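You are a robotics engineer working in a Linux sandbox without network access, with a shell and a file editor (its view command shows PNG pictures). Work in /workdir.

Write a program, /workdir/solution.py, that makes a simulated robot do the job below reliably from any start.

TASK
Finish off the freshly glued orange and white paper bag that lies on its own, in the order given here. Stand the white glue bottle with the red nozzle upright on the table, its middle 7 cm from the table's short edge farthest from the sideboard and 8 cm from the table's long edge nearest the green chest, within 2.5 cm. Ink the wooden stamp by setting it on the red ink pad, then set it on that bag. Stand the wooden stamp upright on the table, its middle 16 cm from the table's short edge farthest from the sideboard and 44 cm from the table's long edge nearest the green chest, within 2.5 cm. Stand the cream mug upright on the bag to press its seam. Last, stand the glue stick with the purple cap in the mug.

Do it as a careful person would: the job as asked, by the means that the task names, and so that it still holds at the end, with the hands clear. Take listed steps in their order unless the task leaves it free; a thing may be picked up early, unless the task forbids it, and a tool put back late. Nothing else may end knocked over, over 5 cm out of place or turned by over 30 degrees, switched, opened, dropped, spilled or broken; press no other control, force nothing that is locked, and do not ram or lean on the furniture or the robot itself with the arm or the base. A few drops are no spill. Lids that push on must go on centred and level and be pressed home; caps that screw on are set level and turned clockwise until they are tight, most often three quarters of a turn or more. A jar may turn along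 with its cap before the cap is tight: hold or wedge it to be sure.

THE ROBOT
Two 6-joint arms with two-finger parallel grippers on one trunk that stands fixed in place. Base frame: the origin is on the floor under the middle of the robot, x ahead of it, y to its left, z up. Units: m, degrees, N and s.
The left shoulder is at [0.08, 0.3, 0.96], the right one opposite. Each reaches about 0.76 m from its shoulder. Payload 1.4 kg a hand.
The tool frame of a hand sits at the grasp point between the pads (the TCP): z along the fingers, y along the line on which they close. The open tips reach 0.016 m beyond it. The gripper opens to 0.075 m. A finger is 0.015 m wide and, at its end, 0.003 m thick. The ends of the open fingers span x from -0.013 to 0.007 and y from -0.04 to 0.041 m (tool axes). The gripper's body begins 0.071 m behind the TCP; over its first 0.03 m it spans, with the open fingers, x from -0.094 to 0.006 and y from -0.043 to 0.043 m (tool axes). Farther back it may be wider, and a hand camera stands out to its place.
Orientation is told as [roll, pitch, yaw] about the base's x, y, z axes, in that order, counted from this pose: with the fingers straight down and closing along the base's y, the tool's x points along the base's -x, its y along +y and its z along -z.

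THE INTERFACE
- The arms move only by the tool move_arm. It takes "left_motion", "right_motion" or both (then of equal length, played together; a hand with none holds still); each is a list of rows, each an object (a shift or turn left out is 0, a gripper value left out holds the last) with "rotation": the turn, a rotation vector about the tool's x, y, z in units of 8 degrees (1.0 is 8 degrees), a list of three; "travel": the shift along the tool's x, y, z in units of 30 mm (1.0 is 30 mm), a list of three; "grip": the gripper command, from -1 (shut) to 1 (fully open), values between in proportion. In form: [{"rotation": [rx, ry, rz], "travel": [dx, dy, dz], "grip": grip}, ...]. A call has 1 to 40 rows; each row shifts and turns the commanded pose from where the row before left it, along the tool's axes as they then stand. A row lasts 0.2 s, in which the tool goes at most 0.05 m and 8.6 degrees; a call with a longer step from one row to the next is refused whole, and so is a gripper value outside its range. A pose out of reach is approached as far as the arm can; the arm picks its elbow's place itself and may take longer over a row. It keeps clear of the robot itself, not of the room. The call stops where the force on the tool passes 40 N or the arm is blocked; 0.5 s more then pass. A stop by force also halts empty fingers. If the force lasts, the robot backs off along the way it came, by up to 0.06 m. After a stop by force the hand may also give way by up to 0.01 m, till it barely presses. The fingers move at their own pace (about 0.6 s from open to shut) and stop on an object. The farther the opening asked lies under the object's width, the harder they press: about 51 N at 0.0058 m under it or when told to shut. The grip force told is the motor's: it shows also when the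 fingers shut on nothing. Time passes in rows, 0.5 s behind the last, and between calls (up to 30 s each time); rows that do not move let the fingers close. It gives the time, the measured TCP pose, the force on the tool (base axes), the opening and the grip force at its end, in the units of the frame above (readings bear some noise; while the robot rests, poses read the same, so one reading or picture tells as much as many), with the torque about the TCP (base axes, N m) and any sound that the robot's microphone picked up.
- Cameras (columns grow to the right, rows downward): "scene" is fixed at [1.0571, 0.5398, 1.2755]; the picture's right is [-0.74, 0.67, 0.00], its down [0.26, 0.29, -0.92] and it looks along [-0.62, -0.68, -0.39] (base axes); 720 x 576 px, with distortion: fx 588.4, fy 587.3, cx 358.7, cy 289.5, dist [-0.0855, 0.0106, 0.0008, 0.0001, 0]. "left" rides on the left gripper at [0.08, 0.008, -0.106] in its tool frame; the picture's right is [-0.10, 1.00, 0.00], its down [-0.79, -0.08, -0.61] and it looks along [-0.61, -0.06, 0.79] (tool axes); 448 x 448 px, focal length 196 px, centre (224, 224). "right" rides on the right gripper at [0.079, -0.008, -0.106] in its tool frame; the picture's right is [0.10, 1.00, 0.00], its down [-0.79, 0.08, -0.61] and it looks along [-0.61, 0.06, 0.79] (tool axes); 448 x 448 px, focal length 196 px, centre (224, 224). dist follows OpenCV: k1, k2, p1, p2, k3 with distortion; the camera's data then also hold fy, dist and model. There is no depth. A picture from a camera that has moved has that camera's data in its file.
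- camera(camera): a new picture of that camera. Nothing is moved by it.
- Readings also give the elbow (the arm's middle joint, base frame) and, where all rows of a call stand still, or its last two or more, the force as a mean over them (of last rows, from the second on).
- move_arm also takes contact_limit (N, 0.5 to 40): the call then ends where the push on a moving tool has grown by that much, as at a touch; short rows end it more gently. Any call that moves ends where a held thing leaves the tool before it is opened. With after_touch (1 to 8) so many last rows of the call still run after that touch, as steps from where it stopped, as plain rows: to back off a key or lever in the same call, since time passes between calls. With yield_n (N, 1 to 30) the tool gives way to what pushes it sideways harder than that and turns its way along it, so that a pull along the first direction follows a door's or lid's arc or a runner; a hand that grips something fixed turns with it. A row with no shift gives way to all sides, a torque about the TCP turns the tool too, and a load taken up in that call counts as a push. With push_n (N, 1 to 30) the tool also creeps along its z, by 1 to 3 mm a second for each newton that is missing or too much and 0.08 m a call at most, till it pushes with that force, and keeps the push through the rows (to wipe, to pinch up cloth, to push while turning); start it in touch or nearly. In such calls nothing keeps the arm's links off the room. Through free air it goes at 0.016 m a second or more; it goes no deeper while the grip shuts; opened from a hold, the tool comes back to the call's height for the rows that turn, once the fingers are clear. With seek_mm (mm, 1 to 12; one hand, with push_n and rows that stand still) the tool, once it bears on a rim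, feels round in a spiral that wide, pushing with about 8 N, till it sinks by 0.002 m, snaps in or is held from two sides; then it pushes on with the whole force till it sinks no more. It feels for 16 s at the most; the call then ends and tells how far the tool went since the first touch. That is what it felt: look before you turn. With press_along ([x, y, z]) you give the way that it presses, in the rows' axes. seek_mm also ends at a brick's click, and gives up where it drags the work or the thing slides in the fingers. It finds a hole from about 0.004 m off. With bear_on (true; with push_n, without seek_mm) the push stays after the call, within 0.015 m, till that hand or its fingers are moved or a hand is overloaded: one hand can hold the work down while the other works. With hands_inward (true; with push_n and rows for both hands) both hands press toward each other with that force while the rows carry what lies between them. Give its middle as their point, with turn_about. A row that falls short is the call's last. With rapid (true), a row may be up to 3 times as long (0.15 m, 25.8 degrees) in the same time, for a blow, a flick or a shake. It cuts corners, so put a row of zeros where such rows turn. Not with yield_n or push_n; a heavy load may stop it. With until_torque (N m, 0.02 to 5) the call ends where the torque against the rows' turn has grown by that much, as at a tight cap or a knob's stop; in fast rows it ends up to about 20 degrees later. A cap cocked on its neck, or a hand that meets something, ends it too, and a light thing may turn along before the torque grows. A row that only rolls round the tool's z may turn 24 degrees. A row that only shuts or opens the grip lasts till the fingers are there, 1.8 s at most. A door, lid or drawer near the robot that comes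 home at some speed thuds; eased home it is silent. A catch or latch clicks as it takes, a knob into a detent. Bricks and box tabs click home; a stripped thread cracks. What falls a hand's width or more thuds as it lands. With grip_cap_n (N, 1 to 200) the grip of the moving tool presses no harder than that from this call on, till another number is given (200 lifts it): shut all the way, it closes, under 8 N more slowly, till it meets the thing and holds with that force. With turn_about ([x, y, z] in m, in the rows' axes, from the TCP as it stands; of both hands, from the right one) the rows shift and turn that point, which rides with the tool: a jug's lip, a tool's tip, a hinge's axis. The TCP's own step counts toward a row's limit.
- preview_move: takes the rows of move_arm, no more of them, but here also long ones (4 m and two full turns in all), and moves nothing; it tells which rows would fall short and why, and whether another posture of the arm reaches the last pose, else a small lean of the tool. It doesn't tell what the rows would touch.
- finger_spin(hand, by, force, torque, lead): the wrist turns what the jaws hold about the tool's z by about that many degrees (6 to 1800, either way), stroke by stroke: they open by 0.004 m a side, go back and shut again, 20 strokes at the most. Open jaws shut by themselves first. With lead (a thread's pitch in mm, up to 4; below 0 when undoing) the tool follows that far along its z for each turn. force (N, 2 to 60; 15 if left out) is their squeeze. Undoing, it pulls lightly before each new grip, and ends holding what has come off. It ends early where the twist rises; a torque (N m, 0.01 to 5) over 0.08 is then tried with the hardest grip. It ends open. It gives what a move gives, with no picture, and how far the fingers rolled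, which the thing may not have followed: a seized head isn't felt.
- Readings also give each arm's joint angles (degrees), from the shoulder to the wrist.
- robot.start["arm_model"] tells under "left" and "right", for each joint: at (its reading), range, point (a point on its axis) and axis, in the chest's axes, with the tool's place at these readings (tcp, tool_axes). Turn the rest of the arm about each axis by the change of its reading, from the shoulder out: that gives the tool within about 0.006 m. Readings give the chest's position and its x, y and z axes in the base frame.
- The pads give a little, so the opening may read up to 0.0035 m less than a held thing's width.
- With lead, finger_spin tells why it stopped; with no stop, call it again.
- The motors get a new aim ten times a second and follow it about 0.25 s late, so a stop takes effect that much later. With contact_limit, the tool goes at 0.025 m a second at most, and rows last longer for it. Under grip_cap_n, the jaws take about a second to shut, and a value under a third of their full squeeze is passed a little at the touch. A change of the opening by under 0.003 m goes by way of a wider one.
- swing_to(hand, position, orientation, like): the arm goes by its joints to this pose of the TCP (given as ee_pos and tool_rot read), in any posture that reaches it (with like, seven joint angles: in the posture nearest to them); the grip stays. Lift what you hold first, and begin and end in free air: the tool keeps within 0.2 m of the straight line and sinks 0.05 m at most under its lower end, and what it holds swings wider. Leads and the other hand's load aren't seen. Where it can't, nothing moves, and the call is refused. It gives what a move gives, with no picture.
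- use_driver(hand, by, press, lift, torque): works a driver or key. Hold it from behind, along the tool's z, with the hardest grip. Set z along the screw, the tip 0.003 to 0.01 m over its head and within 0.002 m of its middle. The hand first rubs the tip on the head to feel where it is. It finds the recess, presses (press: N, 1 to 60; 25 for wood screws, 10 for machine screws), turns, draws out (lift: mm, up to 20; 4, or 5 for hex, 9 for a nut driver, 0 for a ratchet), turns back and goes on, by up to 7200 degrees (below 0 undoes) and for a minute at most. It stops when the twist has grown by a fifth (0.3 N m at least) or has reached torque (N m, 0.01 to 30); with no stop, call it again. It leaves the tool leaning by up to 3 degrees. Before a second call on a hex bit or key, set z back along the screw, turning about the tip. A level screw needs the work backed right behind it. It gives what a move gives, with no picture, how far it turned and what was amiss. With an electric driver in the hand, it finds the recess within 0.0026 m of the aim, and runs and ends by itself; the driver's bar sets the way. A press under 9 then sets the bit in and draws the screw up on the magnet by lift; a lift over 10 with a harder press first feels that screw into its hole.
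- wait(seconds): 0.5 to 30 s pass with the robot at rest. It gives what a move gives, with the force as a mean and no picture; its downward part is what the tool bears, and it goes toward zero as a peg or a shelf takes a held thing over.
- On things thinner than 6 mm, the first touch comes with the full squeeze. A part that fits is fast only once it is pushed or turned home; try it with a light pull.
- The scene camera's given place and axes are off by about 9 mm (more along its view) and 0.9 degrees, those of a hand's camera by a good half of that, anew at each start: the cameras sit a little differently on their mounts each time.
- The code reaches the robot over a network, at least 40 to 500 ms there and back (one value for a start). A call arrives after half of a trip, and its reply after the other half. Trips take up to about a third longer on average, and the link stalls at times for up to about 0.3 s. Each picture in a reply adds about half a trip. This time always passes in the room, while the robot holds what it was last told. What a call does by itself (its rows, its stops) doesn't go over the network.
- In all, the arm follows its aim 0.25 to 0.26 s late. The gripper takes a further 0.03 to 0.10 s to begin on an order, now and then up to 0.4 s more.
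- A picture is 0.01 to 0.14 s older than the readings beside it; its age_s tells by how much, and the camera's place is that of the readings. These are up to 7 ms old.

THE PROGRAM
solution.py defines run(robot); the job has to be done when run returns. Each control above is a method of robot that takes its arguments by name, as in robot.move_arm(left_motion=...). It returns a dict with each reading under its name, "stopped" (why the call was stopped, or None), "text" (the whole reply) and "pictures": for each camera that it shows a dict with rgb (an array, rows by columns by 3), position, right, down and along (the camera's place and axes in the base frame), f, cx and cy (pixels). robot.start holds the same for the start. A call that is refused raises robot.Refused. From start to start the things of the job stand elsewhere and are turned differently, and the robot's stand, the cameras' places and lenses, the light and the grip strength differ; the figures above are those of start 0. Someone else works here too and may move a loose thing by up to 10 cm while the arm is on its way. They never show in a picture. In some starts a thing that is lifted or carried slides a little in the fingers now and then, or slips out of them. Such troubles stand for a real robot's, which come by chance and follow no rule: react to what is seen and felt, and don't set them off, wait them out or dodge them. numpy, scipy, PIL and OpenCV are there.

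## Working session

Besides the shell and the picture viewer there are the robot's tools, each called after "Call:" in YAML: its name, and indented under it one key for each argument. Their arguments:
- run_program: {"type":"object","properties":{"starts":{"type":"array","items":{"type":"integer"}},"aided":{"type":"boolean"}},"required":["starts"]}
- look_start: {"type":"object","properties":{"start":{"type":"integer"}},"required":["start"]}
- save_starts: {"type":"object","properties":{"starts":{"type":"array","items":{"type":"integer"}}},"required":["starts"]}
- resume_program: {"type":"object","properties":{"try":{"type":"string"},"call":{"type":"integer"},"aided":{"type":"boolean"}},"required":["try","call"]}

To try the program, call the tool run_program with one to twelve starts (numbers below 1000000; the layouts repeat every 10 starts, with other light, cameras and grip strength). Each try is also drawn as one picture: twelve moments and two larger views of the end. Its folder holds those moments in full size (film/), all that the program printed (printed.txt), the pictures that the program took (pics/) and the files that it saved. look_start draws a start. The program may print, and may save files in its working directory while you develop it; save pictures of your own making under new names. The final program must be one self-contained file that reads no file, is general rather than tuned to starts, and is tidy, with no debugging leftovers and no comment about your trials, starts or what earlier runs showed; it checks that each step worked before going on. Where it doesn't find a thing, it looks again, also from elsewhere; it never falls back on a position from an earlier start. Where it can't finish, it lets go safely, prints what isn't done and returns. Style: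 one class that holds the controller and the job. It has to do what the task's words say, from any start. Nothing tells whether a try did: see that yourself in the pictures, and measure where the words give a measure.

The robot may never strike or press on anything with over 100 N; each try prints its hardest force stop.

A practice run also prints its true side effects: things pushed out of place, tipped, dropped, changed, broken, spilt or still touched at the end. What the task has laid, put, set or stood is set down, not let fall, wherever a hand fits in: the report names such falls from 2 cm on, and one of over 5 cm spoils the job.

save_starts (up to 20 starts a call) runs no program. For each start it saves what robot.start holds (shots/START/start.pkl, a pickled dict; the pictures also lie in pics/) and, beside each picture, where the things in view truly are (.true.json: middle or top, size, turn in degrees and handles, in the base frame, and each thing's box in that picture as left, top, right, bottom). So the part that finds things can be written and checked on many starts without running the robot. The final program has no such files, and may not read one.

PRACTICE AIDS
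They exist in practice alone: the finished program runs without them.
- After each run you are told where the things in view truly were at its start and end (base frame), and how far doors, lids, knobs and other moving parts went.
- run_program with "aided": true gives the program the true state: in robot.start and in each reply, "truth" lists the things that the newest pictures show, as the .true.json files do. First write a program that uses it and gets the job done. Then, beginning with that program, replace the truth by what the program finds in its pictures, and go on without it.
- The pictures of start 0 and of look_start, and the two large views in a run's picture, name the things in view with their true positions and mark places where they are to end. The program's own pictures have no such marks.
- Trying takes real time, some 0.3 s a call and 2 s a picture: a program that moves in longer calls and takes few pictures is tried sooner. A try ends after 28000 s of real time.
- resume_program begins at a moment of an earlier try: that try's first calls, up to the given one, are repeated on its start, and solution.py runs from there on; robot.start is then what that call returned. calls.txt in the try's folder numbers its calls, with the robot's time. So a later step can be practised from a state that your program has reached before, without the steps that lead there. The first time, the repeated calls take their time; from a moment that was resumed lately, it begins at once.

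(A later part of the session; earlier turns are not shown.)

Call:
run_program:
  starts: [31560,31561,31562,31563,31564,31565,31566,31567,31568,31569]
  aided: false

```text
start 31560: the program ran to its end; ended at 289 s after 183 calls; force stops 0; side effects: none; picture: runs/029_start31560/film.png
truly, at the start (base frame, m): glue bottle middle [0.403, -0.238, 0.765], turned -87.0 degrees; rubber stamp middle [0.71, 0.074, 0.789], turned 0.0 degrees; ink pad top [0.653, -0.023, 0.764], turned -90.0 degrees; folded bag blank middle [0.379, -0.047, 0.751], its own corners [[0.348, 0.037, 0.751], [0.345, -0.112, 0.751], [0.33, -0.125, 0.751], [0.334, 0.038, 0.751]], 49% lying open; mug middle [0.759, -0.274, 0.797], turned 8.0 degrees; glue stick middle [0.531, -0.273, 0.798], turned 109.0 degrees; pressed-flat bag blank middle [0.422, 0.299, 0.754], its own corners [[0.517, 0.281, 0.754], [0.398, 0.393, 0.754], [0.327, 0.317, 0.754], [0.447, 0.206, 0.754]], 100% lying open; glue cap middle [0.354, -0.24, 0.765], turned -87.0 degrees; printed sheet middle [0.425, 0.254, 0.753], its own corners [[0.326, 0.372, 0.753], [0.298, 0.164, 0.753], [0.524, 0.135, 0.752], [0.552, 0.343, 0.752]], 100% lying open; printed sheet middle [0.426, 0.252, 0.753], its own corners [[0.326, 0.371, 0.753], [0.3, 0.162, 0.753], [0.526, 0.134, 0.753], [0.552, 0.343, 0.753]], 100% lying open; printed sheet middle [0.43, 0.256, 0.752], its own corners [[0.333, 0.377, 0.752], [0.302, 0.17, 0.752], [0.527, 0.136, 0.752], [0.558, 0.343, 0.751]], 100% lying open; printed sheet middle [0.428, 0.251, 0.752], its own corners [[0.327, 0.369, 0.752], [0.303, 0.16, 0.752], [0.529, 0.134, 0.752], [0.553, 0.343, 0.752]], 100% lying open; glue nozzle middle [0.335, -0.242, 0.765],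 turned to -0.0 degrees (shut 0.0, open 180.0); printed sheet middle [0.419, 0.244, 0.75], its own corners [[0.314, 0.358, 0.75], [0.297, 0.149, 0.75], [0.524, 0.131, 0.75], [0.541, 0.34, 0.75]], 100% lying open; plain sheet middle [0.413, 0.433, 0.808], its own corners [[0.288, 0.411, 0.797], [0.477, 0.322, 0.811], [0.539, 0.455, 0.799], [0.349, 0.544, 0.812]], 100% lying open; drink sachet middle [0.491, 0.414, 0.798], turned -91.0 degrees
truly, at the end (base frame, m): glue bottle middle [0.37, -0.24, 0.799], turned -180.0 degrees; rubber stamp middle [0.734, -0.148, 0.789], turned -72.0 degrees; ink pad top [0.653, -0.022, 0.764], turned -90.0 degrees; folded bag blank middle [0.381, -0.047, 0.75], its own corners [[0.348, 0.037, 0.751], [0.348, -0.112, 0.751], [0.333, -0.126, 0.751], [0.334, 0.037, 0.751]], 49% lying open; mug middle [0.394, -0.02, 0.798], turned 71.0 degrees; glue stick middle [0.386, -0.038, 0.806], turned 174.0 degrees; plain sheet middle [0.413, 0.433, 0.808], its own corners [[0.288, 0.411, 0.797], [0.477, 0.322, 0.811], [0.539, 0.455, 0.799], [0.349, 0.544, 0.812]], 100% lying open; cracker pack middle [0.428, 0.505, 0.777], turned -15.0 degrees; glue nozzle middle [0.37, -0.24, 0.868], turned to 0.0 degrees (shut 0.0, open 180.0); glue cap middle [0.37, -0.24, 0.849], turned -180.0 degrees; drink sachet middle [0.491, 0.414, 0.798], turned -91.0 degrees; drink sachet middle [0.49, 0.412, 0.789], turned -94.0 degrees; drink sachet middle [0.489, 0.414, 0.781], turned -88.0 degrees; drink sachet middle [0.488, 0.412, 0.773], turned -91.0 degrees; wafer pack middle [0.502, 0.52, 0.77], turned -25.0 degrees; wooden bowl middle [0.51, 0.502, 0.781], turned -90.0 degrees
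truly, parts that move: glue nozzle turns from 0 (shut) to 180 (open) degrees: -0 at the start, -0 to -0 on the way, 0 at the end

start 31561: the program ran to its end; ended at 298 s after 191 calls; force stops 0; side effects: none; picture: runs/029_start31561/film.png
truly, at the start (base frame, m): glue bottle middle [0.488, 0.082, 0.765], turned -42.0 degrees; rubber stamp middle [0.513, 0.534, 0.789], turned 45.0 degrees; ink pad top [0.513, 0.411, 0.764], turned -45.0 degrees; folded bag blank middle [0.337, 0.199, 0.751], its own corners [[0.255, 0.237, 0.751], [0.358, 0.13, 0.751], [0.357, 0.109, 0.751], [0.245, 0.228, 0.751]], 49% lying open; mug middle [0.691, 0.244, 0.797], turned -50.0 degrees; glue stick middle [0.568, 0.128, 0.798], turned -155.0 degrees; top bag of the finished pile middle [0.455, 0.325, 0.771], its own corners [[0.361, 0.326, 0.768], [0.497, 0.236, 0.772], [0.554, 0.321, 0.772], [0.418, 0.411, 0.767]], 100% lying open; second bag of the finished pile middle [0.458, 0.32, 0.77], its own corners [[0.365, 0.32, 0.767], [0.501, 0.231, 0.771], [0.557, 0.317, 0.771], [0.421, 0.406, 0.766]], 100% lying open; pressed-flat waffle bag middle [0.454, 0.293, 0.752], its own corners [[0.357, 0.29, 0.752], [0.498, 0.208, 0.752], [0.55, 0.296, 0.752], [0.409, 0.379, 0.752]], 100% lying open; pressed-flat waffle bag middle [0.452, 0.29, 0.751], its own corners [[0.355, 0.285, 0.751], [0.498, 0.206, 0.751], [0.548, 0.296, 0.751], [0.406, 0.375, 0.751]], 100% lying open; pressed-flat waffle bag middle [0.482, 0.288, 0.767], its own corners [[0.386, 0.284, 0.767], [0.527, 0.203, 0.767], [0.578, 0.292, 0.766], [0.437, 0.373, 0.766]], 100% lying open; pressed-flat waffle bag middle [0.48, 0.288, 0.764], its own corners [[0.383, 0.287, 0.764], [0.522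, 0.201, 0.764], [0.576, 0.289, 0.764], [0.437, 0.374, 0.764]], 100% lying open; pressed-flat waffle bag middle [0.487, 0.293, 0.769], its own corners [[0.391, 0.286, 0.769], [0.534, 0.209, 0.769], [0.583, 0.299, 0.768], [0.439, 0.377, 0.768]], 100% lying open; pressed-flat waffle bag middle [0.473, 0.282, 0.761], its own corners [[0.377, 0.288, 0.761], [0.509, 0.192, 0.761], [0.57, 0.275, 0.76], [0.438, 0.371, 0.761]], 100% lying open; pressed-flat waffle bag middle [0.486, 0.29, 0.768], its own corners [[0.39, 0.284, 0.768], [0.533, 0.206, 0.768], [0.582, 0.296, 0.767], [0.439, 0.374, 0.767]], 100% lying open; pressed-flat waffle bag middle [0.47, 0.28, 0.759], its own corners [[0.374, 0.291, 0.759], [0.502, 0.189, 0.759], [0.566, 0.27, 0.758], [0.439, 0.371, 0.759]], 100% lying open
truly, at the end (base frame, m): glue bottle middle [0.465, 0.057, 0.799], turned 14.0 degrees; rubber stamp middle [0.651, 0.378, 0.789], turned -28.0 degrees; ink pad top [0.513, 0.411, 0.764], turned -45.0 degrees; folded bag blank middle [0.335, 0.2, 0.75], its own corners [[0.253, 0.236, 0.751], [0.359, 0.131, 0.751], [0.358, 0.11, 0.751], [0.243, 0.226, 0.751]], 48% lying open; mug middle [0.353, 0.196, 0.798], turned -25.0 degrees; glue stick middle [0.333, 0.206, 0.806], turned -126.0 degrees; pressed-flat bag blank middle [0.27, 0.471, 0.765], its own corners [[0.184, 0.426, 0.769], [0.347, 0.412, 0.765], [0.356, 0.515, 0.759], [0.193, 0.529, 0.764]], 100% lying open; top blank of the fanned pile middle [0.267, 0.443, 0.769], its own corners [[0.179, 0.426, 0.771], [0.325, 0.399, 0.769], [0.336, 0.382, 0.77], [0.176, 0.412, 0.772]], 52% lying open; pressed-flat bag blank middle [0.262, 0.442, 0.768], its own corners [[0.174, 0.402, 0.77], [0.335, 0.38, 0.768], [0.349, 0.481, 0.763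], [0.188, 0.504, 0.766]], 100% lying open; pressed-flat bag blank middle [0.251, 0.451, 0.766], its own corners [[0.166, 0.405, 0.768], [0.328, 0.393, 0.766], [0.336, 0.496, 0.76], [0.173, 0.508, 0.763]], 100% lying open; pressed-flat bag blank middle [0.287, 0.484, 0.762], its own corners [[0.21, 0.426, 0.767], [0.373, 0.439, 0.76], [0.364, 0.542, 0.755], [0.202, 0.529, 0.761]], 100% lying open; pressed-flat bag blank middle [0.251, 0.442, 0.764], its own corners [[0.171, 0.388, 0.766], [0.334, 0.393, 0.764], [0.331, 0.496, 0.758], [0.168, 0.491, 0.762]], 100% lying open; pressed-flat bag blank middle [0.237, 0.438, 0.763], its own corners [[0.158, 0.383, 0.764], [0.321, 0.39, 0.764], [0.317, 0.492, 0.758], [0.154, 0.486, 0.76]], 100% lying open; pressed-flat bag blank middle [0.222, 0.443, 0.761], its own corners [[0.149, 0.38, 0.763], [0.31, 0.404, 0.762], [0.294, 0.506, 0.757], [0.133, 0.481, 0.758]], 100% lying open; pressed-flat bag blank middle [0.226, 0.428, 0.761], its own corners [[0.148, 0.37, 0.762], [0.311, 0.382, 0.762], [0.303, 0.485, 0.757], [0.141, 0.473, 0.757]], 100% lying open; pressed-flat bag blank middle [0.226, 0.423, 0.76], its own corners [[0.155, 0.358, 0.761], [0.315, 0.387, 0.761], [0.297, 0.488, 0.756], [0.137, 0.459, 0.757]], 100% lying open
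truly, parts that move: glue nozzle turns from 0 (shut) to 180 (open) degrees: -0 at the start, -0 to -0 on the way, 0 at the end

start 31562: the program ran to its end; ended at 362 s after 190 calls; force stops 0; side effects: none; picture: runs/029_start31562/film.png
truly, at the start (base frame, m): glue bottle middle [0.353, -0.188, 0.765], turned -87.0 degrees; rubber stamp middle [0.642, 0.116, 0.789], turned 0.0 degrees; ink pad top [0.603, 0.027, 0.764], turned -90.0 degrees; folded bag blank middle [0.329, 0.003, 0.751], its own corners [[0.298, 0.087, 0.751], [0.295, -0.062, 0.751], [0.28, -0.075, 0.751], [0.284, 0.088, 0.751]], 49% lying open; mug middle [0.674, -0.218, 0.797], turned -1.0 degrees; glue stick middle [0.374, -0.124, 0.798], turned -112.0 degrees; pressed-flat bag blank middle [0.42, 0.256, 0.761], its own corners [[0.324, 0.263, 0.763], [0.455, 0.167, 0.762], [0.516, 0.25, 0.757], [0.385, 0.346, 0.758]], 100% lying open; printed sheet middle [0.376, 0.302, 0.753], its own corners [[0.276, 0.421, 0.753], [0.25, 0.212, 0.753], [0.476, 0.184, 0.753], [0.502, 0.393, 0.753]], 100% lying open; printed sheet middle [0.378, 0.301, 0.752], its own corners [[0.277, 0.419, 0.752], [0.253, 0.21, 0.752], [0.479, 0.184, 0.752], [0.503, 0.393, 0.752]], 100% lying open; printed sheet middle [0.375, 0.304, 0.753], its own corners [[0.276, 0.422, 0.753], [0.248, 0.214, 0.753], [0.474, 0.185, 0.752], [0.502, 0.393, 0.752]], 100% lying open; printed sheet middle [0.38, 0.306, 0.752], its own corners [[0.283, 0.427, 0.752], [0.252, 0.22, 0.752], [0.477, 0.186, 0.752], [0.508, 0.393, 0.751]], 100% lying open; printed sheet middle [0.38, 0.298, 0.751], its own corners [[0.282, 0.418, 0.751], [0.252, 0.21, 0.751], [0.478, 0.179, 0.751], [0.508, 0.387, 0.751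]], 100% lying open; pressed-flat bag blank middle [0.412, 0.243, 0.761], its own corners [[0.317, 0.257, 0.762], [0.44, 0.15, 0.762], [0.507, 0.228, 0.757], [0.384, 0.335, 0.757]], 100% lying open; printed sheet middle [0.369, 0.294, 0.75], its own corners [[0.264, 0.408, 0.75], [0.247, 0.199, 0.75], [0.474, 0.181, 0.75], [0.491, 0.39, 0.75]], 100% lying open; pressed-flat bag blank middle [0.428, 0.242, 0.763], its own corners [[0.333, 0.259, 0.764], [0.452, 0.149, 0.764], [0.522, 0.224, 0.758], [0.403, 0.335, 0.76]], 100% lying open; pressed-flat bag blank middle [0.409, 0.239, 0.76], its own corners [[0.313, 0.243, 0.761], [0.447, 0.151, 0.761], [0.505, 0.235, 0.756], [0.371, 0.328, 0.757]], 100% lying open
truly, at the end (base frame, m): glue bottle middle [0.32, -0.19, 0.799], turned 45.0 degrees; rubber stamp middle [0.678, -0.098, 0.789], turned -180.0 degrees; ink pad top [0.603, 0.027, 0.764], turned -90.0 degrees; folded bag blank middle [0.335, 0.006, 0.75], its own corners [[0.304, 0.091, 0.751], [0.301, -0.058, 0.751], [0.286, -0.072, 0.751], [0.29, 0.091, 0.751]], 50% lying open; mug middle [0.352, 0.028, 0.798], turned 58.0 degrees; glue stick middle [0.343, 0.013, 0.806], turned -114.0 degrees; plain sheet middle [0.363, 0.483, 0.808], its own corners [[0.238, 0.461, 0.797], [0.427, 0.372, 0.811], [0.489, 0.505, 0.799], [0.299, 0.594, 0.812]], 100% lying open; cracker pack middle [0.378, 0.555, 0.777], turned -15.0 degrees; drink sachet middle [0.441, 0.464, 0.798], turned -91.0 degrees; drink sachet middle [0.44, 0.462, 0.789], turned -94.0 degrees; drink sachet middle [0.439, 0.464, 0.781], turned -88.0 degrees; wafer pack middle [0.452, 0.57, 0.77], turned -25.0 degrees; wooden bowl middle [0.46, 0.552, 0.781], turned -90.0 degrees; pressed-flat bag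 blank middle [0.372, 0.349, 0.754], its own corners [[0.467, 0.331, 0.754], [0.348, 0.443, 0.754], [0.277, 0.367, 0.754], [0.397, 0.256, 0.754]], 100% lying open; wooden stick middle [0.512, 0.629, 0.82], turned -22.0 degrees; glue nozzle middle [0.32, -0.19, 0.868], turned to 0.0 degrees (shut 0.0, open 180.0)
truly, parts that move: glue nozzle turns from 0 (shut) to 180 (open) degrees: -0 at the start, -0 to -0 on the way, 0 at the end

start 31563: the program ran to its end; ended at 331 s after 197 calls; force stops 0; side effects: none; picture: runs/029_start31563/film.png
truly, at the start (base frame, m): glue bottle middle [0.353, -0.288, 0.765], turned -87.0 degrees; rubber stamp middle [0.6, 0.02, 0.789], turned 0.0 degrees; ink pad top [0.603, -0.073, 0.764], turned -90.0 degrees; folded bag blank middle [0.329, -0.097, 0.751], its own corners [[0.298, -0.013, 0.751], [0.295, -0.162, 0.751], [0.28, -0.175, 0.751], [0.284, -0.012, 0.751]], 49% lying open; mug middle [0.595, -0.314, 0.797], turned 85.0 degrees; glue stick middle [0.451, -0.341, 0.798], turned -92.0 degrees; drink sachet middle [0.441, 0.364, 0.798], turned -91.0 degrees; plain sheet middle [0.363, 0.383, 0.808], its own corners [[0.238, 0.361, 0.797], [0.427, 0.272, 0.811], [0.489, 0.405, 0.799], [0.299, 0.494, 0.812]], 100% lying open; drink sachet middle [0.44, 0.362, 0.789], turned -94.0 degrees; drink sachet middle [0.439, 0.364, 0.781], turned -88.0 degrees; drink sachet middle [0.438, 0.362, 0.773], turned -91.0 degrees; pressed-flat bag blank middle [0.372, 0.249, 0.754], its own corners [[0.467, 0.231, 0.754], [0.348, 0.343, 0.754], [0.277, 0.267, 0.754], [0.397, 0.156, 0.754]], 100% lying open; drink sachet middle [0.437, 0.364, 0.764], turned -94.0 degrees; glue cap middle [0.304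, -0.29, 0.765], turned -87.0 degrees; jar lid middle [0.503, -0.269, 0.775], turned 59.0 degrees; glue nozzle middle [0.285, -0.292, 0.765], turned to -0.0 degrees (shut 0.0, open 180.0)
truly, at the end (base frame, m): glue bottle middle [0.32, -0.29, 0.799], turned 165.0 degrees; rubber stamp middle [0.677, -0.2, 0.789], turned -121.0 degrees; ink pad top [0.603, -0.072, 0.764], turned -90.0 degrees; folded bag blank middle [0.33, -0.097, 0.75], its own corners [[0.299, -0.012, 0.751], [0.296, -0.161, 0.751], [0.28, -0.175, 0.751], [0.285, -0.012, 0.751]], 49% lying open; mug middle [0.316, -0.089, 0.798], turned 147.0 degrees; glue stick middle [0.328, -0.1, 0.806], turned -88.0 degrees; glue nozzle middle [0.32, -0.29, 0.868], turned to 0.0 degrees (shut 0.0, open 180.0); plain sheet middle [0.363, 0.383, 0.808], its own corners [[0.238, 0.361, 0.797], [0.427, 0.272, 0.811], [0.489, 0.405, 0.799], [0.299, 0.494, 0.812]], 100% lying open; glue cap middle [0.32, -0.29, 0.849], turned 165.0 degrees; cracker pack middle [0.378, 0.455, 0.777], turned -15.0 degrees; wafer pack middle [0.452, 0.47, 0.77], turned -25.0 degrees; drink sachet middle [0.441, 0.364, 0.798], turned -91.0 degrees; drink sachet middle [0.44, 0.362, 0.789], turned -94.0 degrees; wooden bowl middle [0.46, 0.452, 0.781], turned -90.0 degrees; wooden stick middle [0.512, 0.529, 0.82], turned -22.0 degrees; drink sachet middle [0.439, 0.364, 0.781], turned -88.0 degrees
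truly, parts that move: glue nozzle turns from 0 (shut) to 180 (open) degrees: -0 at the start, -0 to -0 on the way, 0 at the end

start 31564: the program ran to its end; ended at 342 s after 199 calls; force stops 0; side effects: none; picture: runs/029_start31564/film.png
truly, at the start (base frame, m): glue bottle middle [0.403, -0.288, 0.765], turned -87.0 degrees; rubber stamp middle [0.675, 0.018, 0.789], turned 0.0 degrees; ink pad top [0.653, -0.073, 0.764], turned -90.0 degrees; folded bag blank middle [0.379, -0.097, 0.751], its own corners [[0.348, -0.013, 0.751], [0.345, -0.162, 0.751], [0.33, -0.175, 0.751], [0.334, -0.012, 0.751]], 49% lying open; mug middle [0.753, -0.319, 0.797], turned 19.0 degrees; glue stick middle [0.488, -0.274, 0.798], turned 10.0 degrees; plain sheet middle [0.413, 0.383, 0.808], its own corners [[0.288, 0.361, 0.797], [0.477, 0.272, 0.811], [0.539, 0.405, 0.799], [0.349, 0.494, 0.812]], 100% lying open; glue nozzle middle [0.335, -0.292, 0.765], turned to -0.0 degrees (shut 0.0, open 180.0); glue cap middle [0.354, -0.29, 0.765], turned -87.0 degrees; drink sachet middle [0.491, 0.364, 0.798], turned -91.0 degrees; pressed-flat bag blank middle [0.422, 0.249, 0.754], its own corners [[0.517, 0.231, 0.754], [0.398, 0.342, 0.754], [0.328, 0.267, 0.754], [0.447, 0.156, 0.754]], 100% lying open; drink sachet middle [0.49, 0.362, 0.789], turned -94.0 degrees; drink sachet middle [0.489, 0.364, 0.781], turned -88.0 degrees; printed sheet middle [0.425, 0.203, 0.753], its own corners [[0.326, 0.322, 0.753], [0.298, 0.114, 0.753], [0.524, 0.084, 0.752], [0.552, 0.293, 0.752]], 100% lying open; printed sheet middle [0.426, 0.202, 0.753], its own corners [[0.326, 0.321, 0.753], [0.3, 0.112, 0.753], [0.526, 0.084, 0.753], [0.552, 0.293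, 0.753]], 100% lying open; printed sheet middle [0.43, 0.206, 0.752], its own corners [[0.333, 0.327, 0.752], [0.302, 0.119, 0.752], [0.527, 0.086, 0.752], [0.558, 0.293, 0.751]], 100% lying open
truly, at the end (base frame, m): glue bottle middle [0.375, -0.293, 0.799], turned 166.0 degrees; rubber stamp middle [0.731, -0.192, 0.789], turned -59.0 degrees; ink pad top [0.653, -0.073, 0.764], turned -90.0 degrees; folded bag blank middle [0.379, -0.097, 0.75], its own corners [[0.348, -0.013, 0.751], [0.346, -0.162, 0.751], [0.331, -0.175, 0.751], [0.334, -0.012, 0.751]], 49% lying open; mug middle [0.372, -0.081, 0.798], turned 128.0 degrees; glue stick middle [0.386, -0.095, 0.806], turned 50.0 degrees; glue nozzle middle [0.375, -0.293, 0.868], turned to 0.0 degrees (shut 0.0, open 180.0); glue cap middle [0.375, -0.293, 0.849], turned 166.0 degrees; plain sheet middle [0.413, 0.383, 0.808], its own corners [[0.288, 0.361, 0.797], [0.477, 0.272, 0.811], [0.539, 0.405, 0.799], [0.349, 0.494, 0.812]], 100% lying open; cracker pack middle [0.428, 0.455, 0.777], turned -15.0 degrees; drink sachet middle [0.491, 0.364, 0.798], turned -91.0 degrees; wafer pack middle [0.502, 0.47, 0.77], turned -25.0 degrees; drink sachet middle [0.49, 0.362, 0.789], turned -94.0 degrees; drink sachet middle [0.489, 0.364, 0.781], turned -88.0 degrees; wooden bowl middle [0.51, 0.452, 0.781], turned -90.0 degrees; drink sachet middle [0.488, 0.362, 0.773], turned -91.0 degrees
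truly, parts that move: glue nozzle turns from 0 (shut) to 180 (open) degrees: -0 at the start, -0 to -0 on the way, 0 at the end

start 31565: the program ran to its end; ended at 347 s after 194 calls; force stops 0; side effects: none; picture: runs/029_start31565/film.png
truly, at the start (base frame, m): glue bottle middle [0.353, -0.188, 0.765], turned -87.0 degrees; rubber stamp middle [0.629, 0.111, 0.789], turned 0.0 degrees; ink pad top [0.603, 0.027, 0.764], turned -90.0 degrees; folded bag blank middle [0.329, 0.003, 0.751], its own corners [[0.298, 0.087, 0.751], [0.295, -0.062, 0.751], [0.28, -0.075, 0.751], [0.284, 0.088, 0.751]], 49% lying open; mug middle [0.639, -0.21, 0.797], turned -78.0 degrees; glue stick middle [0.503, -0.225, 0.798], turned -139.0 degrees; printed sheet middle [0.376, 0.302, 0.753], its own corners [[0.276, 0.421, 0.753], [0.25, 0.212, 0.753], [0.476, 0.184, 0.753], [0.502, 0.393, 0.753]], 100% lying open; printed sheet middle [0.375, 0.304, 0.753], its own corners [[0.276, 0.422, 0.753], [0.248, 0.214, 0.753], [0.474, 0.185, 0.752], [0.502, 0.393, 0.752]], 100% lying open; printed sheet middle [0.378, 0.301, 0.752], its own corners [[0.277, 0.419, 0.752], [0.253, 0.21, 0.752], [0.479, 0.184, 0.752], [0.503, 0.393, 0.752]], 100% lying open; pressed-flat bag blank middle [0.42, 0.256, 0.761], its own corners [[0.324, 0.263, 0.763], [0.455, 0.167, 0.762], [0.516, 0.25, 0.757], [0.385, 0.346, 0.758]], 100% lying open; printed sheet middle [0.38, 0.306, 0.752], its own corners [[0.283, 0.427, 0.752], [0.252, 0.22, 0.752], [0.477, 0.186, 0.752], [0.508, 0.393, 0.751]], 100% lying open; printed sheet middle [0.38, 0.298, 0.751], its own corners [[0.282, 0.418, 0.751], [0.252, 0.21, 0.751], [0.478, 0.179, 0.751], [0.508, 0.387, 0.751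]], 100% lying open; printed sheet middle [0.369, 0.294, 0.75], its own corners [[0.264, 0.408, 0.75], [0.247, 0.199, 0.75], [0.474, 0.181, 0.75], [0.491, 0.39, 0.75]], 100% lying open; pressed-flat bag blank middle [0.412, 0.243, 0.761], its own corners [[0.317, 0.257, 0.762], [0.44, 0.15, 0.762], [0.507, 0.228, 0.757], [0.384, 0.335, 0.757]], 100% lying open; pressed-flat bag blank middle [0.428, 0.242, 0.763], its own corners [[0.333, 0.259, 0.764], [0.452, 0.149, 0.764], [0.522, 0.224, 0.758], [0.403, 0.335, 0.76]], 100% lying open; pressed-flat bag blank middle [0.409, 0.239, 0.76], its own corners [[0.313, 0.243, 0.761], [0.447, 0.151, 0.761], [0.505, 0.235, 0.756], [0.371, 0.328, 0.757]], 100% lying open
truly, at the end (base frame, m): glue bottle middle [0.323, -0.193, 0.799], turned 180.0 degrees; rubber stamp middle [0.68, -0.097, 0.789], turned 166.0 degrees; ink pad top [0.603, 0.027, 0.764], turned -90.0 degrees; folded bag blank middle [0.329, 0.003, 0.75], its own corners [[0.298, 0.087, 0.751], [0.296, -0.062, 0.751], [0.28, -0.076, 0.751], [0.284, 0.087, 0.751]], 49% lying open; mug middle [0.339, -0.013, 0.798], turned -57.0 degrees; glue stick middle [0.326, -0.002, 0.806], turned -106.0 degrees; plain sheet middle [0.363, 0.483, 0.808], its own corners [[0.238, 0.461, 0.797], [0.427, 0.372, 0.811], [0.489, 0.505, 0.799], [0.299, 0.594, 0.812]], 100% lying open; drink sachet middle [0.439, 0.464, 0.781], turned -88.0 degrees; drink sachet middle [0.438, 0.462, 0.773], turned -91.0 degrees; drink sachet middle [0.437, 0.464, 0.764], turned -94.0 degrees; wooden bowl middle [0.46, 0.552, 0.781], turned -90.0 degrees; pressed-flat bag blank middle [0.372, 0.349, 0.754], its own corners [[0.467, 0.331, 0.754], [0.348, 0.443, 0.754], [0.277, 0.367, 0.754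], [0.397, 0.256, 0.754]], 100% lying open; glue nozzle middle [0.322, -0.193, 0.868], turned to 0.0 degrees (shut 0.0, open 180.0); glue cap middle [0.323, -0.193, 0.849], turned 180.0 degrees; printed sheet middle [0.375, 0.304, 0.753], its own corners [[0.276, 0.422, 0.753], [0.248, 0.214, 0.753], [0.474, 0.185, 0.752], [0.502, 0.393, 0.752]], 100% lying open; printed sheet middle [0.376, 0.302, 0.753], its own corners [[0.276, 0.421, 0.753], [0.25, 0.212, 0.753], [0.476, 0.184, 0.753], [0.502, 0.393, 0.753]], 100% lying open
truly, parts that move: glue nozzle turns from 0 (shut) to 180 (open) degrees: -0 at the start, -0 to -0 on the way, 0 at the end

start 31566: the program ran to its end; ended at 361 s after 201 calls; force stops 0; side effects: none; picture: runs/029_start31566/film.png
truly, at the start (base frame, m): glue bottle middle [0.353, -0.238, 0.765], turned -87.0 degrees; rubber stamp middle [0.66, 0.063, 0.789], turned 0.0 degrees; ink pad top [0.603, -0.023, 0.764], turned -90.0 degrees; folded bag blank middle [0.329, -0.047, 0.751], its own corners [[0.298, 0.037, 0.751], [0.295, -0.112, 0.751], [0.28, -0.125, 0.751], [0.284, 0.038, 0.751]], 49% lying open; mug middle [0.726, -0.254, 0.797], turned -40.0 degrees; glue stick middle [0.496, -0.281, 0.798], turned -143.0 degrees; plain sheet middle [0.363, 0.433, 0.808], its own corners [[0.238, 0.411, 0.797], [0.427, 0.322, 0.811], [0.489, 0.455, 0.799], [0.299, 0.544, 0.812]], 100% lying open; glue nozzle middle [0.285, -0.242, 0.765], turned to -0.0 degrees (shut 0.0, open 180.0); glue cap middle [0.304, -0.24, 0.765], turned -87.0 degrees; pressed-flat bag blank middle [0.372, 0.299, 0.754], its own corners [[0.467, 0.281, 0.754], [0.348, 0.392, 0.754], [0.278, 0.317, 0.754], [0.397, 0.206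, 0.754]], 100% lying open; printed sheet middle [0.376, 0.252, 0.753], its own corners [[0.276, 0.371, 0.753], [0.25, 0.162, 0.753], [0.476, 0.134, 0.753], [0.502, 0.343, 0.753]], 100% lying open; printed sheet middle [0.375, 0.253, 0.753], its own corners [[0.276, 0.372, 0.753], [0.248, 0.164, 0.753], [0.474, 0.134, 0.752], [0.502, 0.343, 0.752]], 100% lying open; printed sheet middle [0.378, 0.251, 0.752], its own corners [[0.277, 0.369, 0.752], [0.253, 0.16, 0.752], [0.479, 0.134, 0.752], [0.503, 0.343, 0.752]], 100% lying open; printed sheet middle [0.38, 0.256, 0.752], its own corners [[0.283, 0.377, 0.752], [0.252, 0.169, 0.752], [0.477, 0.136, 0.752], [0.508, 0.343, 0.751]], 100% lying open; drink sachet middle [0.441, 0.414, 0.798], turned -91.0 degrees; printed sheet middle [0.369, 0.244, 0.75], its own corners [[0.264, 0.358, 0.75], [0.247, 0.149, 0.75], [0.474, 0.131, 0.75], [0.491, 0.34, 0.75]], 100% lying open
truly, at the end (base frame, m): glue bottle middle [0.318, -0.241, 0.799], turned 180.0 degrees; rubber stamp middle [0.675, -0.154, 0.789], turned -135.0 degrees; ink pad top [0.603, -0.023, 0.764], turned -90.0 degrees; folded bag blank middle [0.329, -0.047, 0.75], its own corners [[0.298, 0.037, 0.751], [0.295, -0.112, 0.751], [0.28, -0.125, 0.751], [0.284, 0.038, 0.751]], 49% lying open; mug middle [0.342, -0.026, 0.798], turned 68.0 degrees; glue stick middle [0.329, -0.042, 0.806], turned -116.0 degrees; plain sheet middle [0.363, 0.433, 0.808], its own corners [[0.238, 0.411, 0.797], [0.427, 0.322, 0.811], [0.489, 0.455, 0.799], [0.299, 0.544, 0.812]], 100% lying open; cracker pack middle [0.378, 0.505, 0.777], turned -15.0 degrees; drink sachet middle [0.441, 0.414, 0.798], turned -91.0 degrees; drink sachet middle [0.44, 0.412, 0.789], turned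 -94.0 degrees; glue nozzle middle [0.317, -0.241, 0.868], turned to 0.0 degrees (shut 0.0, open 180.0); drink sachet middle [0.439, 0.414, 0.781], turned -88.0 degrees; glue cap middle [0.318, -0.241, 0.849], turned 180.0 degrees; wafer pack middle [0.452, 0.52, 0.77], turned -25.0 degrees; wooden bowl middle [0.46, 0.502, 0.781], turned -90.0 degrees; wooden stick middle [0.512, 0.579, 0.82], turned -22.0 degrees
truly, parts that move: glue nozzle turns from 0 (shut) to 180 (open) degrees: -0 at the start, -0 to -0 on the way, 0 at the end

start 31567: the program ran to its end; ended at 375 s after 193 calls; force stops 0; side effects: none; picture: runs/029_start31567/film.png
truly, at the start (base frame, m): glue bottle middle [0.353, -0.238, 0.765], turned -87.0 degrees; rubber stamp middle [0.704, 0.064, 0.789], turned 0.0 degrees; ink pad top [0.603, -0.023, 0.764], turned -90.0 degrees; folded bag blank middle [0.329, -0.047, 0.751], its own corners [[0.298, 0.037, 0.751], [0.295, -0.112, 0.751], [0.28, -0.125, 0.751], [0.284, 0.038, 0.751]], 49% lying open; mug middle [0.689, -0.252, 0.797], turned 162.0 degrees; glue stick middle [0.49, -0.283, 0.798], turned -23.0 degrees; plain sheet middle [0.363, 0.433, 0.808], its own corners [[0.238, 0.411, 0.797], [0.427, 0.322, 0.811], [0.489, 0.455, 0.799], [0.299, 0.544, 0.812]], 100% lying open; glue nozzle middle [0.285, -0.242, 0.765], turned to -0.0 degrees (shut 0.0, open 180.0); glue cap middle [0.304, -0.24, 0.765], turned -87.0 degrees; pressed-flat bag blank middle [0.372, 0.299, 0.754], its own corners [[0.467, 0.281, 0.754], [0.348, 0.392, 0.754], [0.278, 0.317, 0.754], [0.397, 0.206, 0.754]], 100% lying open; printed sheet middle [0.376, 0.252, 0.753], its own corners [[0.276, 0.371, 0.753], [0.25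, 0.162, 0.753], [0.476, 0.134, 0.753], [0.502, 0.343, 0.753]], 100% lying open; printed sheet middle [0.375, 0.253, 0.753], its own corners [[0.276, 0.372, 0.753], [0.248, 0.164, 0.753], [0.474, 0.134, 0.752], [0.502, 0.343, 0.752]], 100% lying open; printed sheet middle [0.378, 0.251, 0.752], its own corners [[0.277, 0.369, 0.752], [0.253, 0.16, 0.752], [0.479, 0.134, 0.752], [0.503, 0.343, 0.752]], 100% lying open; printed sheet middle [0.38, 0.256, 0.752], its own corners [[0.283, 0.377, 0.752], [0.252, 0.169, 0.752], [0.477, 0.136, 0.752], [0.508, 0.343, 0.751]], 100% lying open; printed sheet middle [0.369, 0.244, 0.75], its own corners [[0.264, 0.358, 0.75], [0.247, 0.149, 0.75], [0.474, 0.131, 0.75], [0.491, 0.34, 0.75]], 100% lying open; printed sheet middle [0.38, 0.248, 0.751], its own corners [[0.282, 0.368, 0.751], [0.253, 0.16, 0.751], [0.478, 0.129, 0.751], [0.508, 0.337, 0.751]], 100% lying open
truly, at the end (base frame, m): glue bottle middle [0.315, -0.237, 0.799], turned 178.0 degrees; rubber stamp middle [0.679, -0.153, 0.789], turned -75.0 degrees; ink pad top [0.603, -0.023, 0.764], turned -90.0 degrees; folded bag blank middle [0.321, -0.047, 0.75], its own corners [[0.288, 0.037, 0.751], [0.29, -0.112, 0.751], [0.275, -0.126, 0.751], [0.274, 0.037, 0.751]], 50% lying open; mug middle [0.324, -0.06, 0.798], turned -105.0 degrees; glue stick middle [0.329, -0.042, 0.806], turned -19.0 degrees; plain sheet middle [0.363, 0.433, 0.808], its own corners [[0.238, 0.411, 0.797], [0.427, 0.322, 0.811], [0.489, 0.455, 0.799], [0.299, 0.544, 0.812]], 100% lying open; drink sachet middle [0.441, 0.414, 0.798], turned -91.0 degrees; drink sachet middle [0.44, 0.412, 0.789], turned -94.0 degrees; drink sachet middle [0.439, 0.414, 0.781], turned -88.0 degrees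; glue nozzle middle [0.315, -0.237, 0.868], turned to 0.0 degrees (shut 0.0, open 180.0); wooden bowl middle [0.46, 0.502, 0.781], turned -90.0 degrees; glue cap middle [0.315, -0.237, 0.849], turned 178.0 degrees; pressed-flat bag blank middle [0.372, 0.299, 0.754], its own corners [[0.467, 0.281, 0.754], [0.348, 0.392, 0.754], [0.278, 0.317, 0.754], [0.397, 0.206, 0.754]], 100% lying open; printed sheet middle [0.375, 0.253, 0.753], its own corners [[0.276, 0.372, 0.753], [0.248, 0.164, 0.753], [0.474, 0.134, 0.752], [0.502, 0.343, 0.752]], 100% lying open; printed sheet middle [0.38, 0.256, 0.752], its own corners [[0.283, 0.377, 0.752], [0.252, 0.169, 0.752], [0.477, 0.136, 0.752], [0.508, 0.343, 0.751]], 100% lying open
truly, parts that move: glue nozzle turns from 0 (shut) to 180 (open) degrees: -0 at the start, -0 to -0 on the way, 0 at the end

start 31568: the program ran to its end; ended at 393 s after 250 calls; force stops 0; side effects: none; picture: runs/029_start31568/film.png
truly, at the start (base frame, m): glue bottle middle [0.303, -0.238, 0.765], turned -87.0 degrees; rubber stamp middle [0.547, 0.072, 0.789], turned 0.0 degrees; ink pad top [0.553, -0.023, 0.764], turned -90.0 degrees; folded bag blank middle [0.279, -0.047, 0.751], its own corners [[0.248, 0.037, 0.751], [0.245, -0.112, 0.751], [0.23, -0.125, 0.751], [0.234, 0.038, 0.751]], 49% lying open; mug middle [0.614, -0.266, 0.797], turned -94.0 degrees; glue stick middle [0.396, -0.237, 0.798], turned -138.0 degrees; drink sachet middle [0.391, 0.414, 0.798], turned -91.0 degrees; jar lid middle [0.453, -0.219, 0.775], turned 59.0 degrees; drink sachet middle [0.39, 0.412, 0.789], turned -94.0 degrees; pressed-flat bag blank middle [0.322, 0.299, 0.754], its own corners [[0.417, 0.281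, 0.754], [0.298, 0.393, 0.754], [0.227, 0.317, 0.754], [0.347, 0.206, 0.754]], 100% lying open; drink sachet middle [0.389, 0.414, 0.781], turned -88.0 degrees; printed sheet middle [0.33, 0.256, 0.752], its own corners [[0.233, 0.377, 0.752], [0.202, 0.17, 0.752], [0.427, 0.136, 0.752], [0.458, 0.343, 0.751]], 100% lying open; pressed-flat bag blank middle [0.37, 0.206, 0.761], its own corners [[0.274, 0.213, 0.763], [0.405, 0.117, 0.762], [0.466, 0.2, 0.757], [0.335, 0.296, 0.758]], 100% lying open; balm jar middle [0.453, -0.219, 0.764], turned 59.0 degrees; printed sheet middle [0.326, 0.252, 0.753], its own corners [[0.226, 0.371, 0.753], [0.2, 0.162, 0.753], [0.426, 0.134, 0.753], [0.452, 0.343, 0.753]], 100% lying open; printed sheet middle [0.328, 0.251, 0.752], its own corners [[0.227, 0.369, 0.752], [0.203, 0.16, 0.752], [0.429, 0.134, 0.752], [0.453, 0.343, 0.752]], 100% lying open
truly, at the end (base frame, m): glue bottle middle [0.271, -0.244, 0.799], turned -1.0 degrees; rubber stamp middle [0.632, -0.153, 0.789], turned -164.0 degrees; ink pad top [0.553, -0.023, 0.764], turned -90.0 degrees; folded bag blank middle [0.278, -0.048, 0.75], its own corners [[0.248, 0.037, 0.751], [0.244, -0.112, 0.751], [0.229, -0.126, 0.751], [0.234, 0.037, 0.751]], 49% lying open; mug middle [0.289, -0.063, 0.798], turned -64.0 degrees; glue stick middle [0.279, -0.047, 0.806], turned -99.0 degrees; plain sheet middle [0.313, 0.433, 0.808], its own corners [[0.188, 0.411, 0.797], [0.377, 0.322, 0.811], [0.439, 0.455, 0.799], [0.249, 0.544, 0.812]], 100% lying open; drink sachet middle [0.391, 0.414, 0.798], turned -91.0 degrees; drink sachet middle [0.39, 0.412, 0.789], turned -94.0 degrees; drink sachet middle [0.389, 0.414, 0.781], turned -88.0 degrees; drink sachet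 middle [0.388, 0.412, 0.773], turned -91.0 degrees; wooden bowl middle [0.41, 0.502, 0.781], turned -90.0 degrees; drink sachet middle [0.387, 0.414, 0.764], turned -94.0 degrees; glue nozzle middle [0.271, -0.244, 0.868], turned to 0.0 degrees (shut 0.0, open 180.0); glue cap middle [0.271, -0.244, 0.849], turned -1.0 degrees; cake pack middle [0.489, 0.453, 0.781], turned -30.0 degrees
truly, parts that move: glue nozzle turns from 0 (shut) to 180 (open) degrees: -0 at the start, -0 to -0 on the way, 0 at the end

start 31569: the program ran to its end; ended at 442 s after 217 calls; force stops 0; side effects: none; picture: runs/029_start31569/film.png
truly, at the start (base frame, m): glue bottle middle [0.353, -0.238, 0.765], turned -87.0 degrees; work table top [0.674, 0.459, 0.75], turned -90.0 degrees; rubber stamp middle [0.706, 0.068, 0.789], turned 0.0 degrees; ink pad top [0.603, -0.023, 0.764], turned -90.0 degrees; folded bag blank middle [0.329, -0.047, 0.751], its own corners [[0.298, 0.037, 0.751], [0.295, -0.112, 0.751], [0.28, -0.125, 0.751], [0.284, 0.038, 0.751]], 49% lying open; mug middle [0.661, -0.263, 0.797], turned -80.0 degrees; glue stick middle [0.581, -0.257, 0.798], turned -176.0 degrees; pressed-flat bag blank middle [0.372, 0.299, 0.754], its own corners [[0.467, 0.281, 0.754], [0.348, 0.393, 0.754], [0.277, 0.317, 0.754], [0.397, 0.206, 0.754]], 100% lying open; printed sheet middle [0.38, 0.256, 0.752], its own corners [[0.283, 0.377, 0.752], [0.252, 0.17, 0.752], [0.477, 0.136, 0.752], [0.508, 0.343, 0.751]], 100% lying open; printed sheet middle [0.376, 0.252, 0.753], its own corners [[0.276, 0.371, 0.753], [0.25, 0.162, 0.753], [0.476, 0.134, 0.753], [0.502, 0.343, 0.753]], 100% lying open; printed sheet middle [0.375, 0.254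, 0.753], its own corners [[0.276, 0.372, 0.753], [0.248, 0.164, 0.753], [0.474, 0.135, 0.752], [0.502, 0.343, 0.752]], 100% lying open; printed sheet middle [0.378, 0.251, 0.752], its own corners [[0.277, 0.369, 0.752], [0.253, 0.16, 0.752], [0.479, 0.134, 0.752], [0.503, 0.343, 0.752]], 100% lying open; drink sachet middle [0.441, 0.414, 0.798], turned -91.0 degrees; printed sheet middle [0.369, 0.244, 0.75], its own corners [[0.264, 0.358, 0.75], [0.247, 0.149, 0.75], [0.474, 0.131, 0.75], [0.491, 0.34, 0.75]], 100% lying open; drink sachet middle [0.44, 0.412, 0.789], turned -94.0 degrees; plain sheet middle [0.363, 0.433, 0.808], its own corners [[0.238, 0.411, 0.797], [0.427, 0.322, 0.811], [0.489, 0.455, 0.799], [0.299, 0.544, 0.812]], 100% lying open
truly, at the end (base frame, m): glue bottle middle [0.322, -0.242, 0.799], turned 180.0 degrees; work table top [0.674, 0.459, 0.75], turned -90.0 degrees; rubber stamp middle [0.678, -0.152, 0.789], turned -15.0 degrees; ink pad top [0.603, -0.022, 0.764], turned -90.0 degrees; folded bag blank middle [0.334, -0.048, 0.75], its own corners [[0.301, 0.036, 0.751], [0.303, -0.113, 0.751], [0.288, -0.127, 0.751], [0.288, 0.036, 0.751]], 48% lying open; mug middle [0.35, -0.06, 0.798], turned -62.0 degrees; glue stick middle [0.34, -0.045, 0.806], turned -166.0 degrees; plain sheet middle [0.363, 0.433, 0.808], its own corners [[0.238, 0.411, 0.797], [0.427, 0.322, 0.811], [0.489, 0.455, 0.799], [0.299, 0.544, 0.812]], 100% lying open; cracker pack middle [0.378, 0.505, 0.777], turned -15.0 degrees; drink sachet middle [0.441, 0.414, 0.798], turned -91.0 degrees; drink sachet middle [0.44, 0.412, 0.789], turned -94.0 degrees; drink sachet middle [0.439, 0.414, 0.781], turned -88.0 degrees; glue nozzle middle [0.322,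 -0.242, 0.868], turned to 0.0 degrees (shut 0.0, open 180.0); wafer pack middle [0.452, 0.52, 0.77], turned -25.0 degrees; drink sachet middle [0.438, 0.412, 0.773], turned -91.0 degrees; wooden bowl middle [0.46, 0.502, 0.781], turned -90.0 degrees
truly, parts that move: glue nozzle turns from 0 (shut) to 180 (open) degrees: -0 at the start, -0 to -0 on the way, 0 at the end
```

```bash
cd /workdir && export OMP_NUM_THREADS=1 OPENBLAS_NUM_THREADS=1 && python - <<'E'
import numpy as np
corner={0:(.29,-.31,0),1:(.459,-.049,45),2:(.24,-.26,0),3:(.24,-.36,0),4:(.29,-.36,0),5:(.24,-.26,0),6:(.24,-.31,0),7:(.24,-.31,0),8:(.19,-.31,0),9:(.24,-.31,0)}
end={0:((.37,-.24),(.734,-.148),(.379,-.047),(.381,-.047),(.394,-.02,71),(.386,-.038)),
1:((.465,.057),(.651,.378),(.337,.199),(.335,.2),(.353,.196,-25),(.333,.206)),
2:((.32,-.19),(.678,-.098),(.329,.003),(.335,.006),(.352,.028,58),(.343,.013)),
3:((.32,-.29),(.677,-.2),(.329,-.097),(.33,-.097),(.316,-.089,147),(.328,-.1)),
4:((.375,-.293),(.731,-.192),(.379,-.097),(.379,-.097),(.372,-.081,128),(.386,-.095)),
5:((.323,-.193),(.68,-.097),(.329,.003),(.329,.003),(.339,-.013,-57),(.326,-.002)),
6:((.318,-.241),(.675,-.154),(.329,-.047),(.329,-.047),(.342,-.026,68),(.329,-.042)),
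7:((.315,-.237),(.679,-.153),(.329,-.047),(.321,-.047),(.324,-.06,-105),(.329,-.042)),
8:((.271,-.244),(.632,-.153),(.279,-.047),(.278,-.048),(.289,-.063,-64),(.279,-.047)),
9:((.322,-.242),(.678,-.152),(.329,-.047),(.334,-.048),(.35,-.06,-62),(.34,-.045))}
for n,(b,s,g0,g1,m,k) in end.items():
    x,y,a=corner[n];a=np.radians(a);R=np.array([[np.cos(a),-np.sin(a)],[np.sin(a),np.cos(a)]]);c=np.array([x,y])
    ax=np.array(m[:2])-0.019*np.array([np.cos(np.radians(m[2])),np.sin(np.radians(m[2]))])
    d=lambda p,q:1000*np.linalg.norm(np.array(p)-q)
    print(31560+n,'bottle %.0f stamp %.0f bag slid %.0f mug-bag %.0f stick-mug %.0f'%(d(b,c+R@[.08,.07]),d(s,c+R@[.44,.16]),d(g0,g1),d(g1,ax),d(k,ax)))
E
for n in 0 1 2 3 4 5 6 7 8 9; do echo "== 3156$n waits $(grep -c wait runs/029_start3156$n/calls.txt)"; cat runs/029_start3156$n/printed.txt; done; timeout 200 python dev/y6.py 029 31560 31561 31562 31563 31564 && cp dev/a.png dev/a1.png && timeout 200 python dev/y6.py 029 31565 31566 31567 31568 31569 && cp dev/a.png dev/a2.png; cat dev/y6.py
```

```text
31560 bottle 0 stamp 4 bag slid 2 mug-bag 11 stick-mug 2
31561 bottle 1 stamp 7 bag slid 2 mug-bag 4 stick-mug 3
31562 bottle 0 stamp 3 bag slid 7 mug-bag 9 stick-mug 2
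31563 bottle 0 stamp 3 bag slid 1 mug-bag 3 stick-mug 4
31564 bottle 6 stamp 8 bag slid 0 mug-bag 5 stick-mug 2
31565 bottle 4 stamp 3 bag slid 0 mug-bag 0 stick-mug 6
31566 bottle 2 stamp 6 bag slid 0 mug-bag 7 stick-mug 6
31567 bottle 6 stamp 3 bag slid 8 mug-bag 10 stick-mug 0
31568 bottle 4 stamp 4 bag slid 1 mug-bag 3 stick-mug 2
31569 bottle 3 stamp 3 bag slid 5 mug-bag 9 stick-mug 2
== 31560 waits 0
== 31561 waits 0
== 31562 waits 0
== 31563 waits 0
== 31564 waits 0
== 31565 waits 0
== 31566 waits 0
== 31567 waits 0
== 31568 waits 0
== 31569 waits 0
# for each run: the hand pictures that follow a long series of moves (releases), where red ink pad or bag is likely
import sys,glob,cv2,numpy as np
run=sys.argv[1]; rows=[]
for s in sys.argv[2:]:
    d=f'/workdir/runs/{run}_start{s}'; ims=[]; last=0
    for f in sorted(glob.glob(d+'/pics/*.png')):
        n=int(f.split('/')[-1][:3]); gap,last=n-last,n
        if 'scene' in f or n<65 or gap<6: continue
        im=cv2.resize(cv2.imread(f)[:290,70:378],(136,128),interpolation=cv2.INTER_AREA); cv2.putText(im,f'{s} {n}',(2,124),0,.4,(0,255,255),1); ims.append(im)
    rows.append(np.hstack(ims[:10]))
w=max(r.shape[1] for r in rows)
cv2.imwrite('/workdir/dev/a.png',np.vstack([np.pad(r,((0,2),(0,w-r.shape[1]),(0,0))) for r in rows]))
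```

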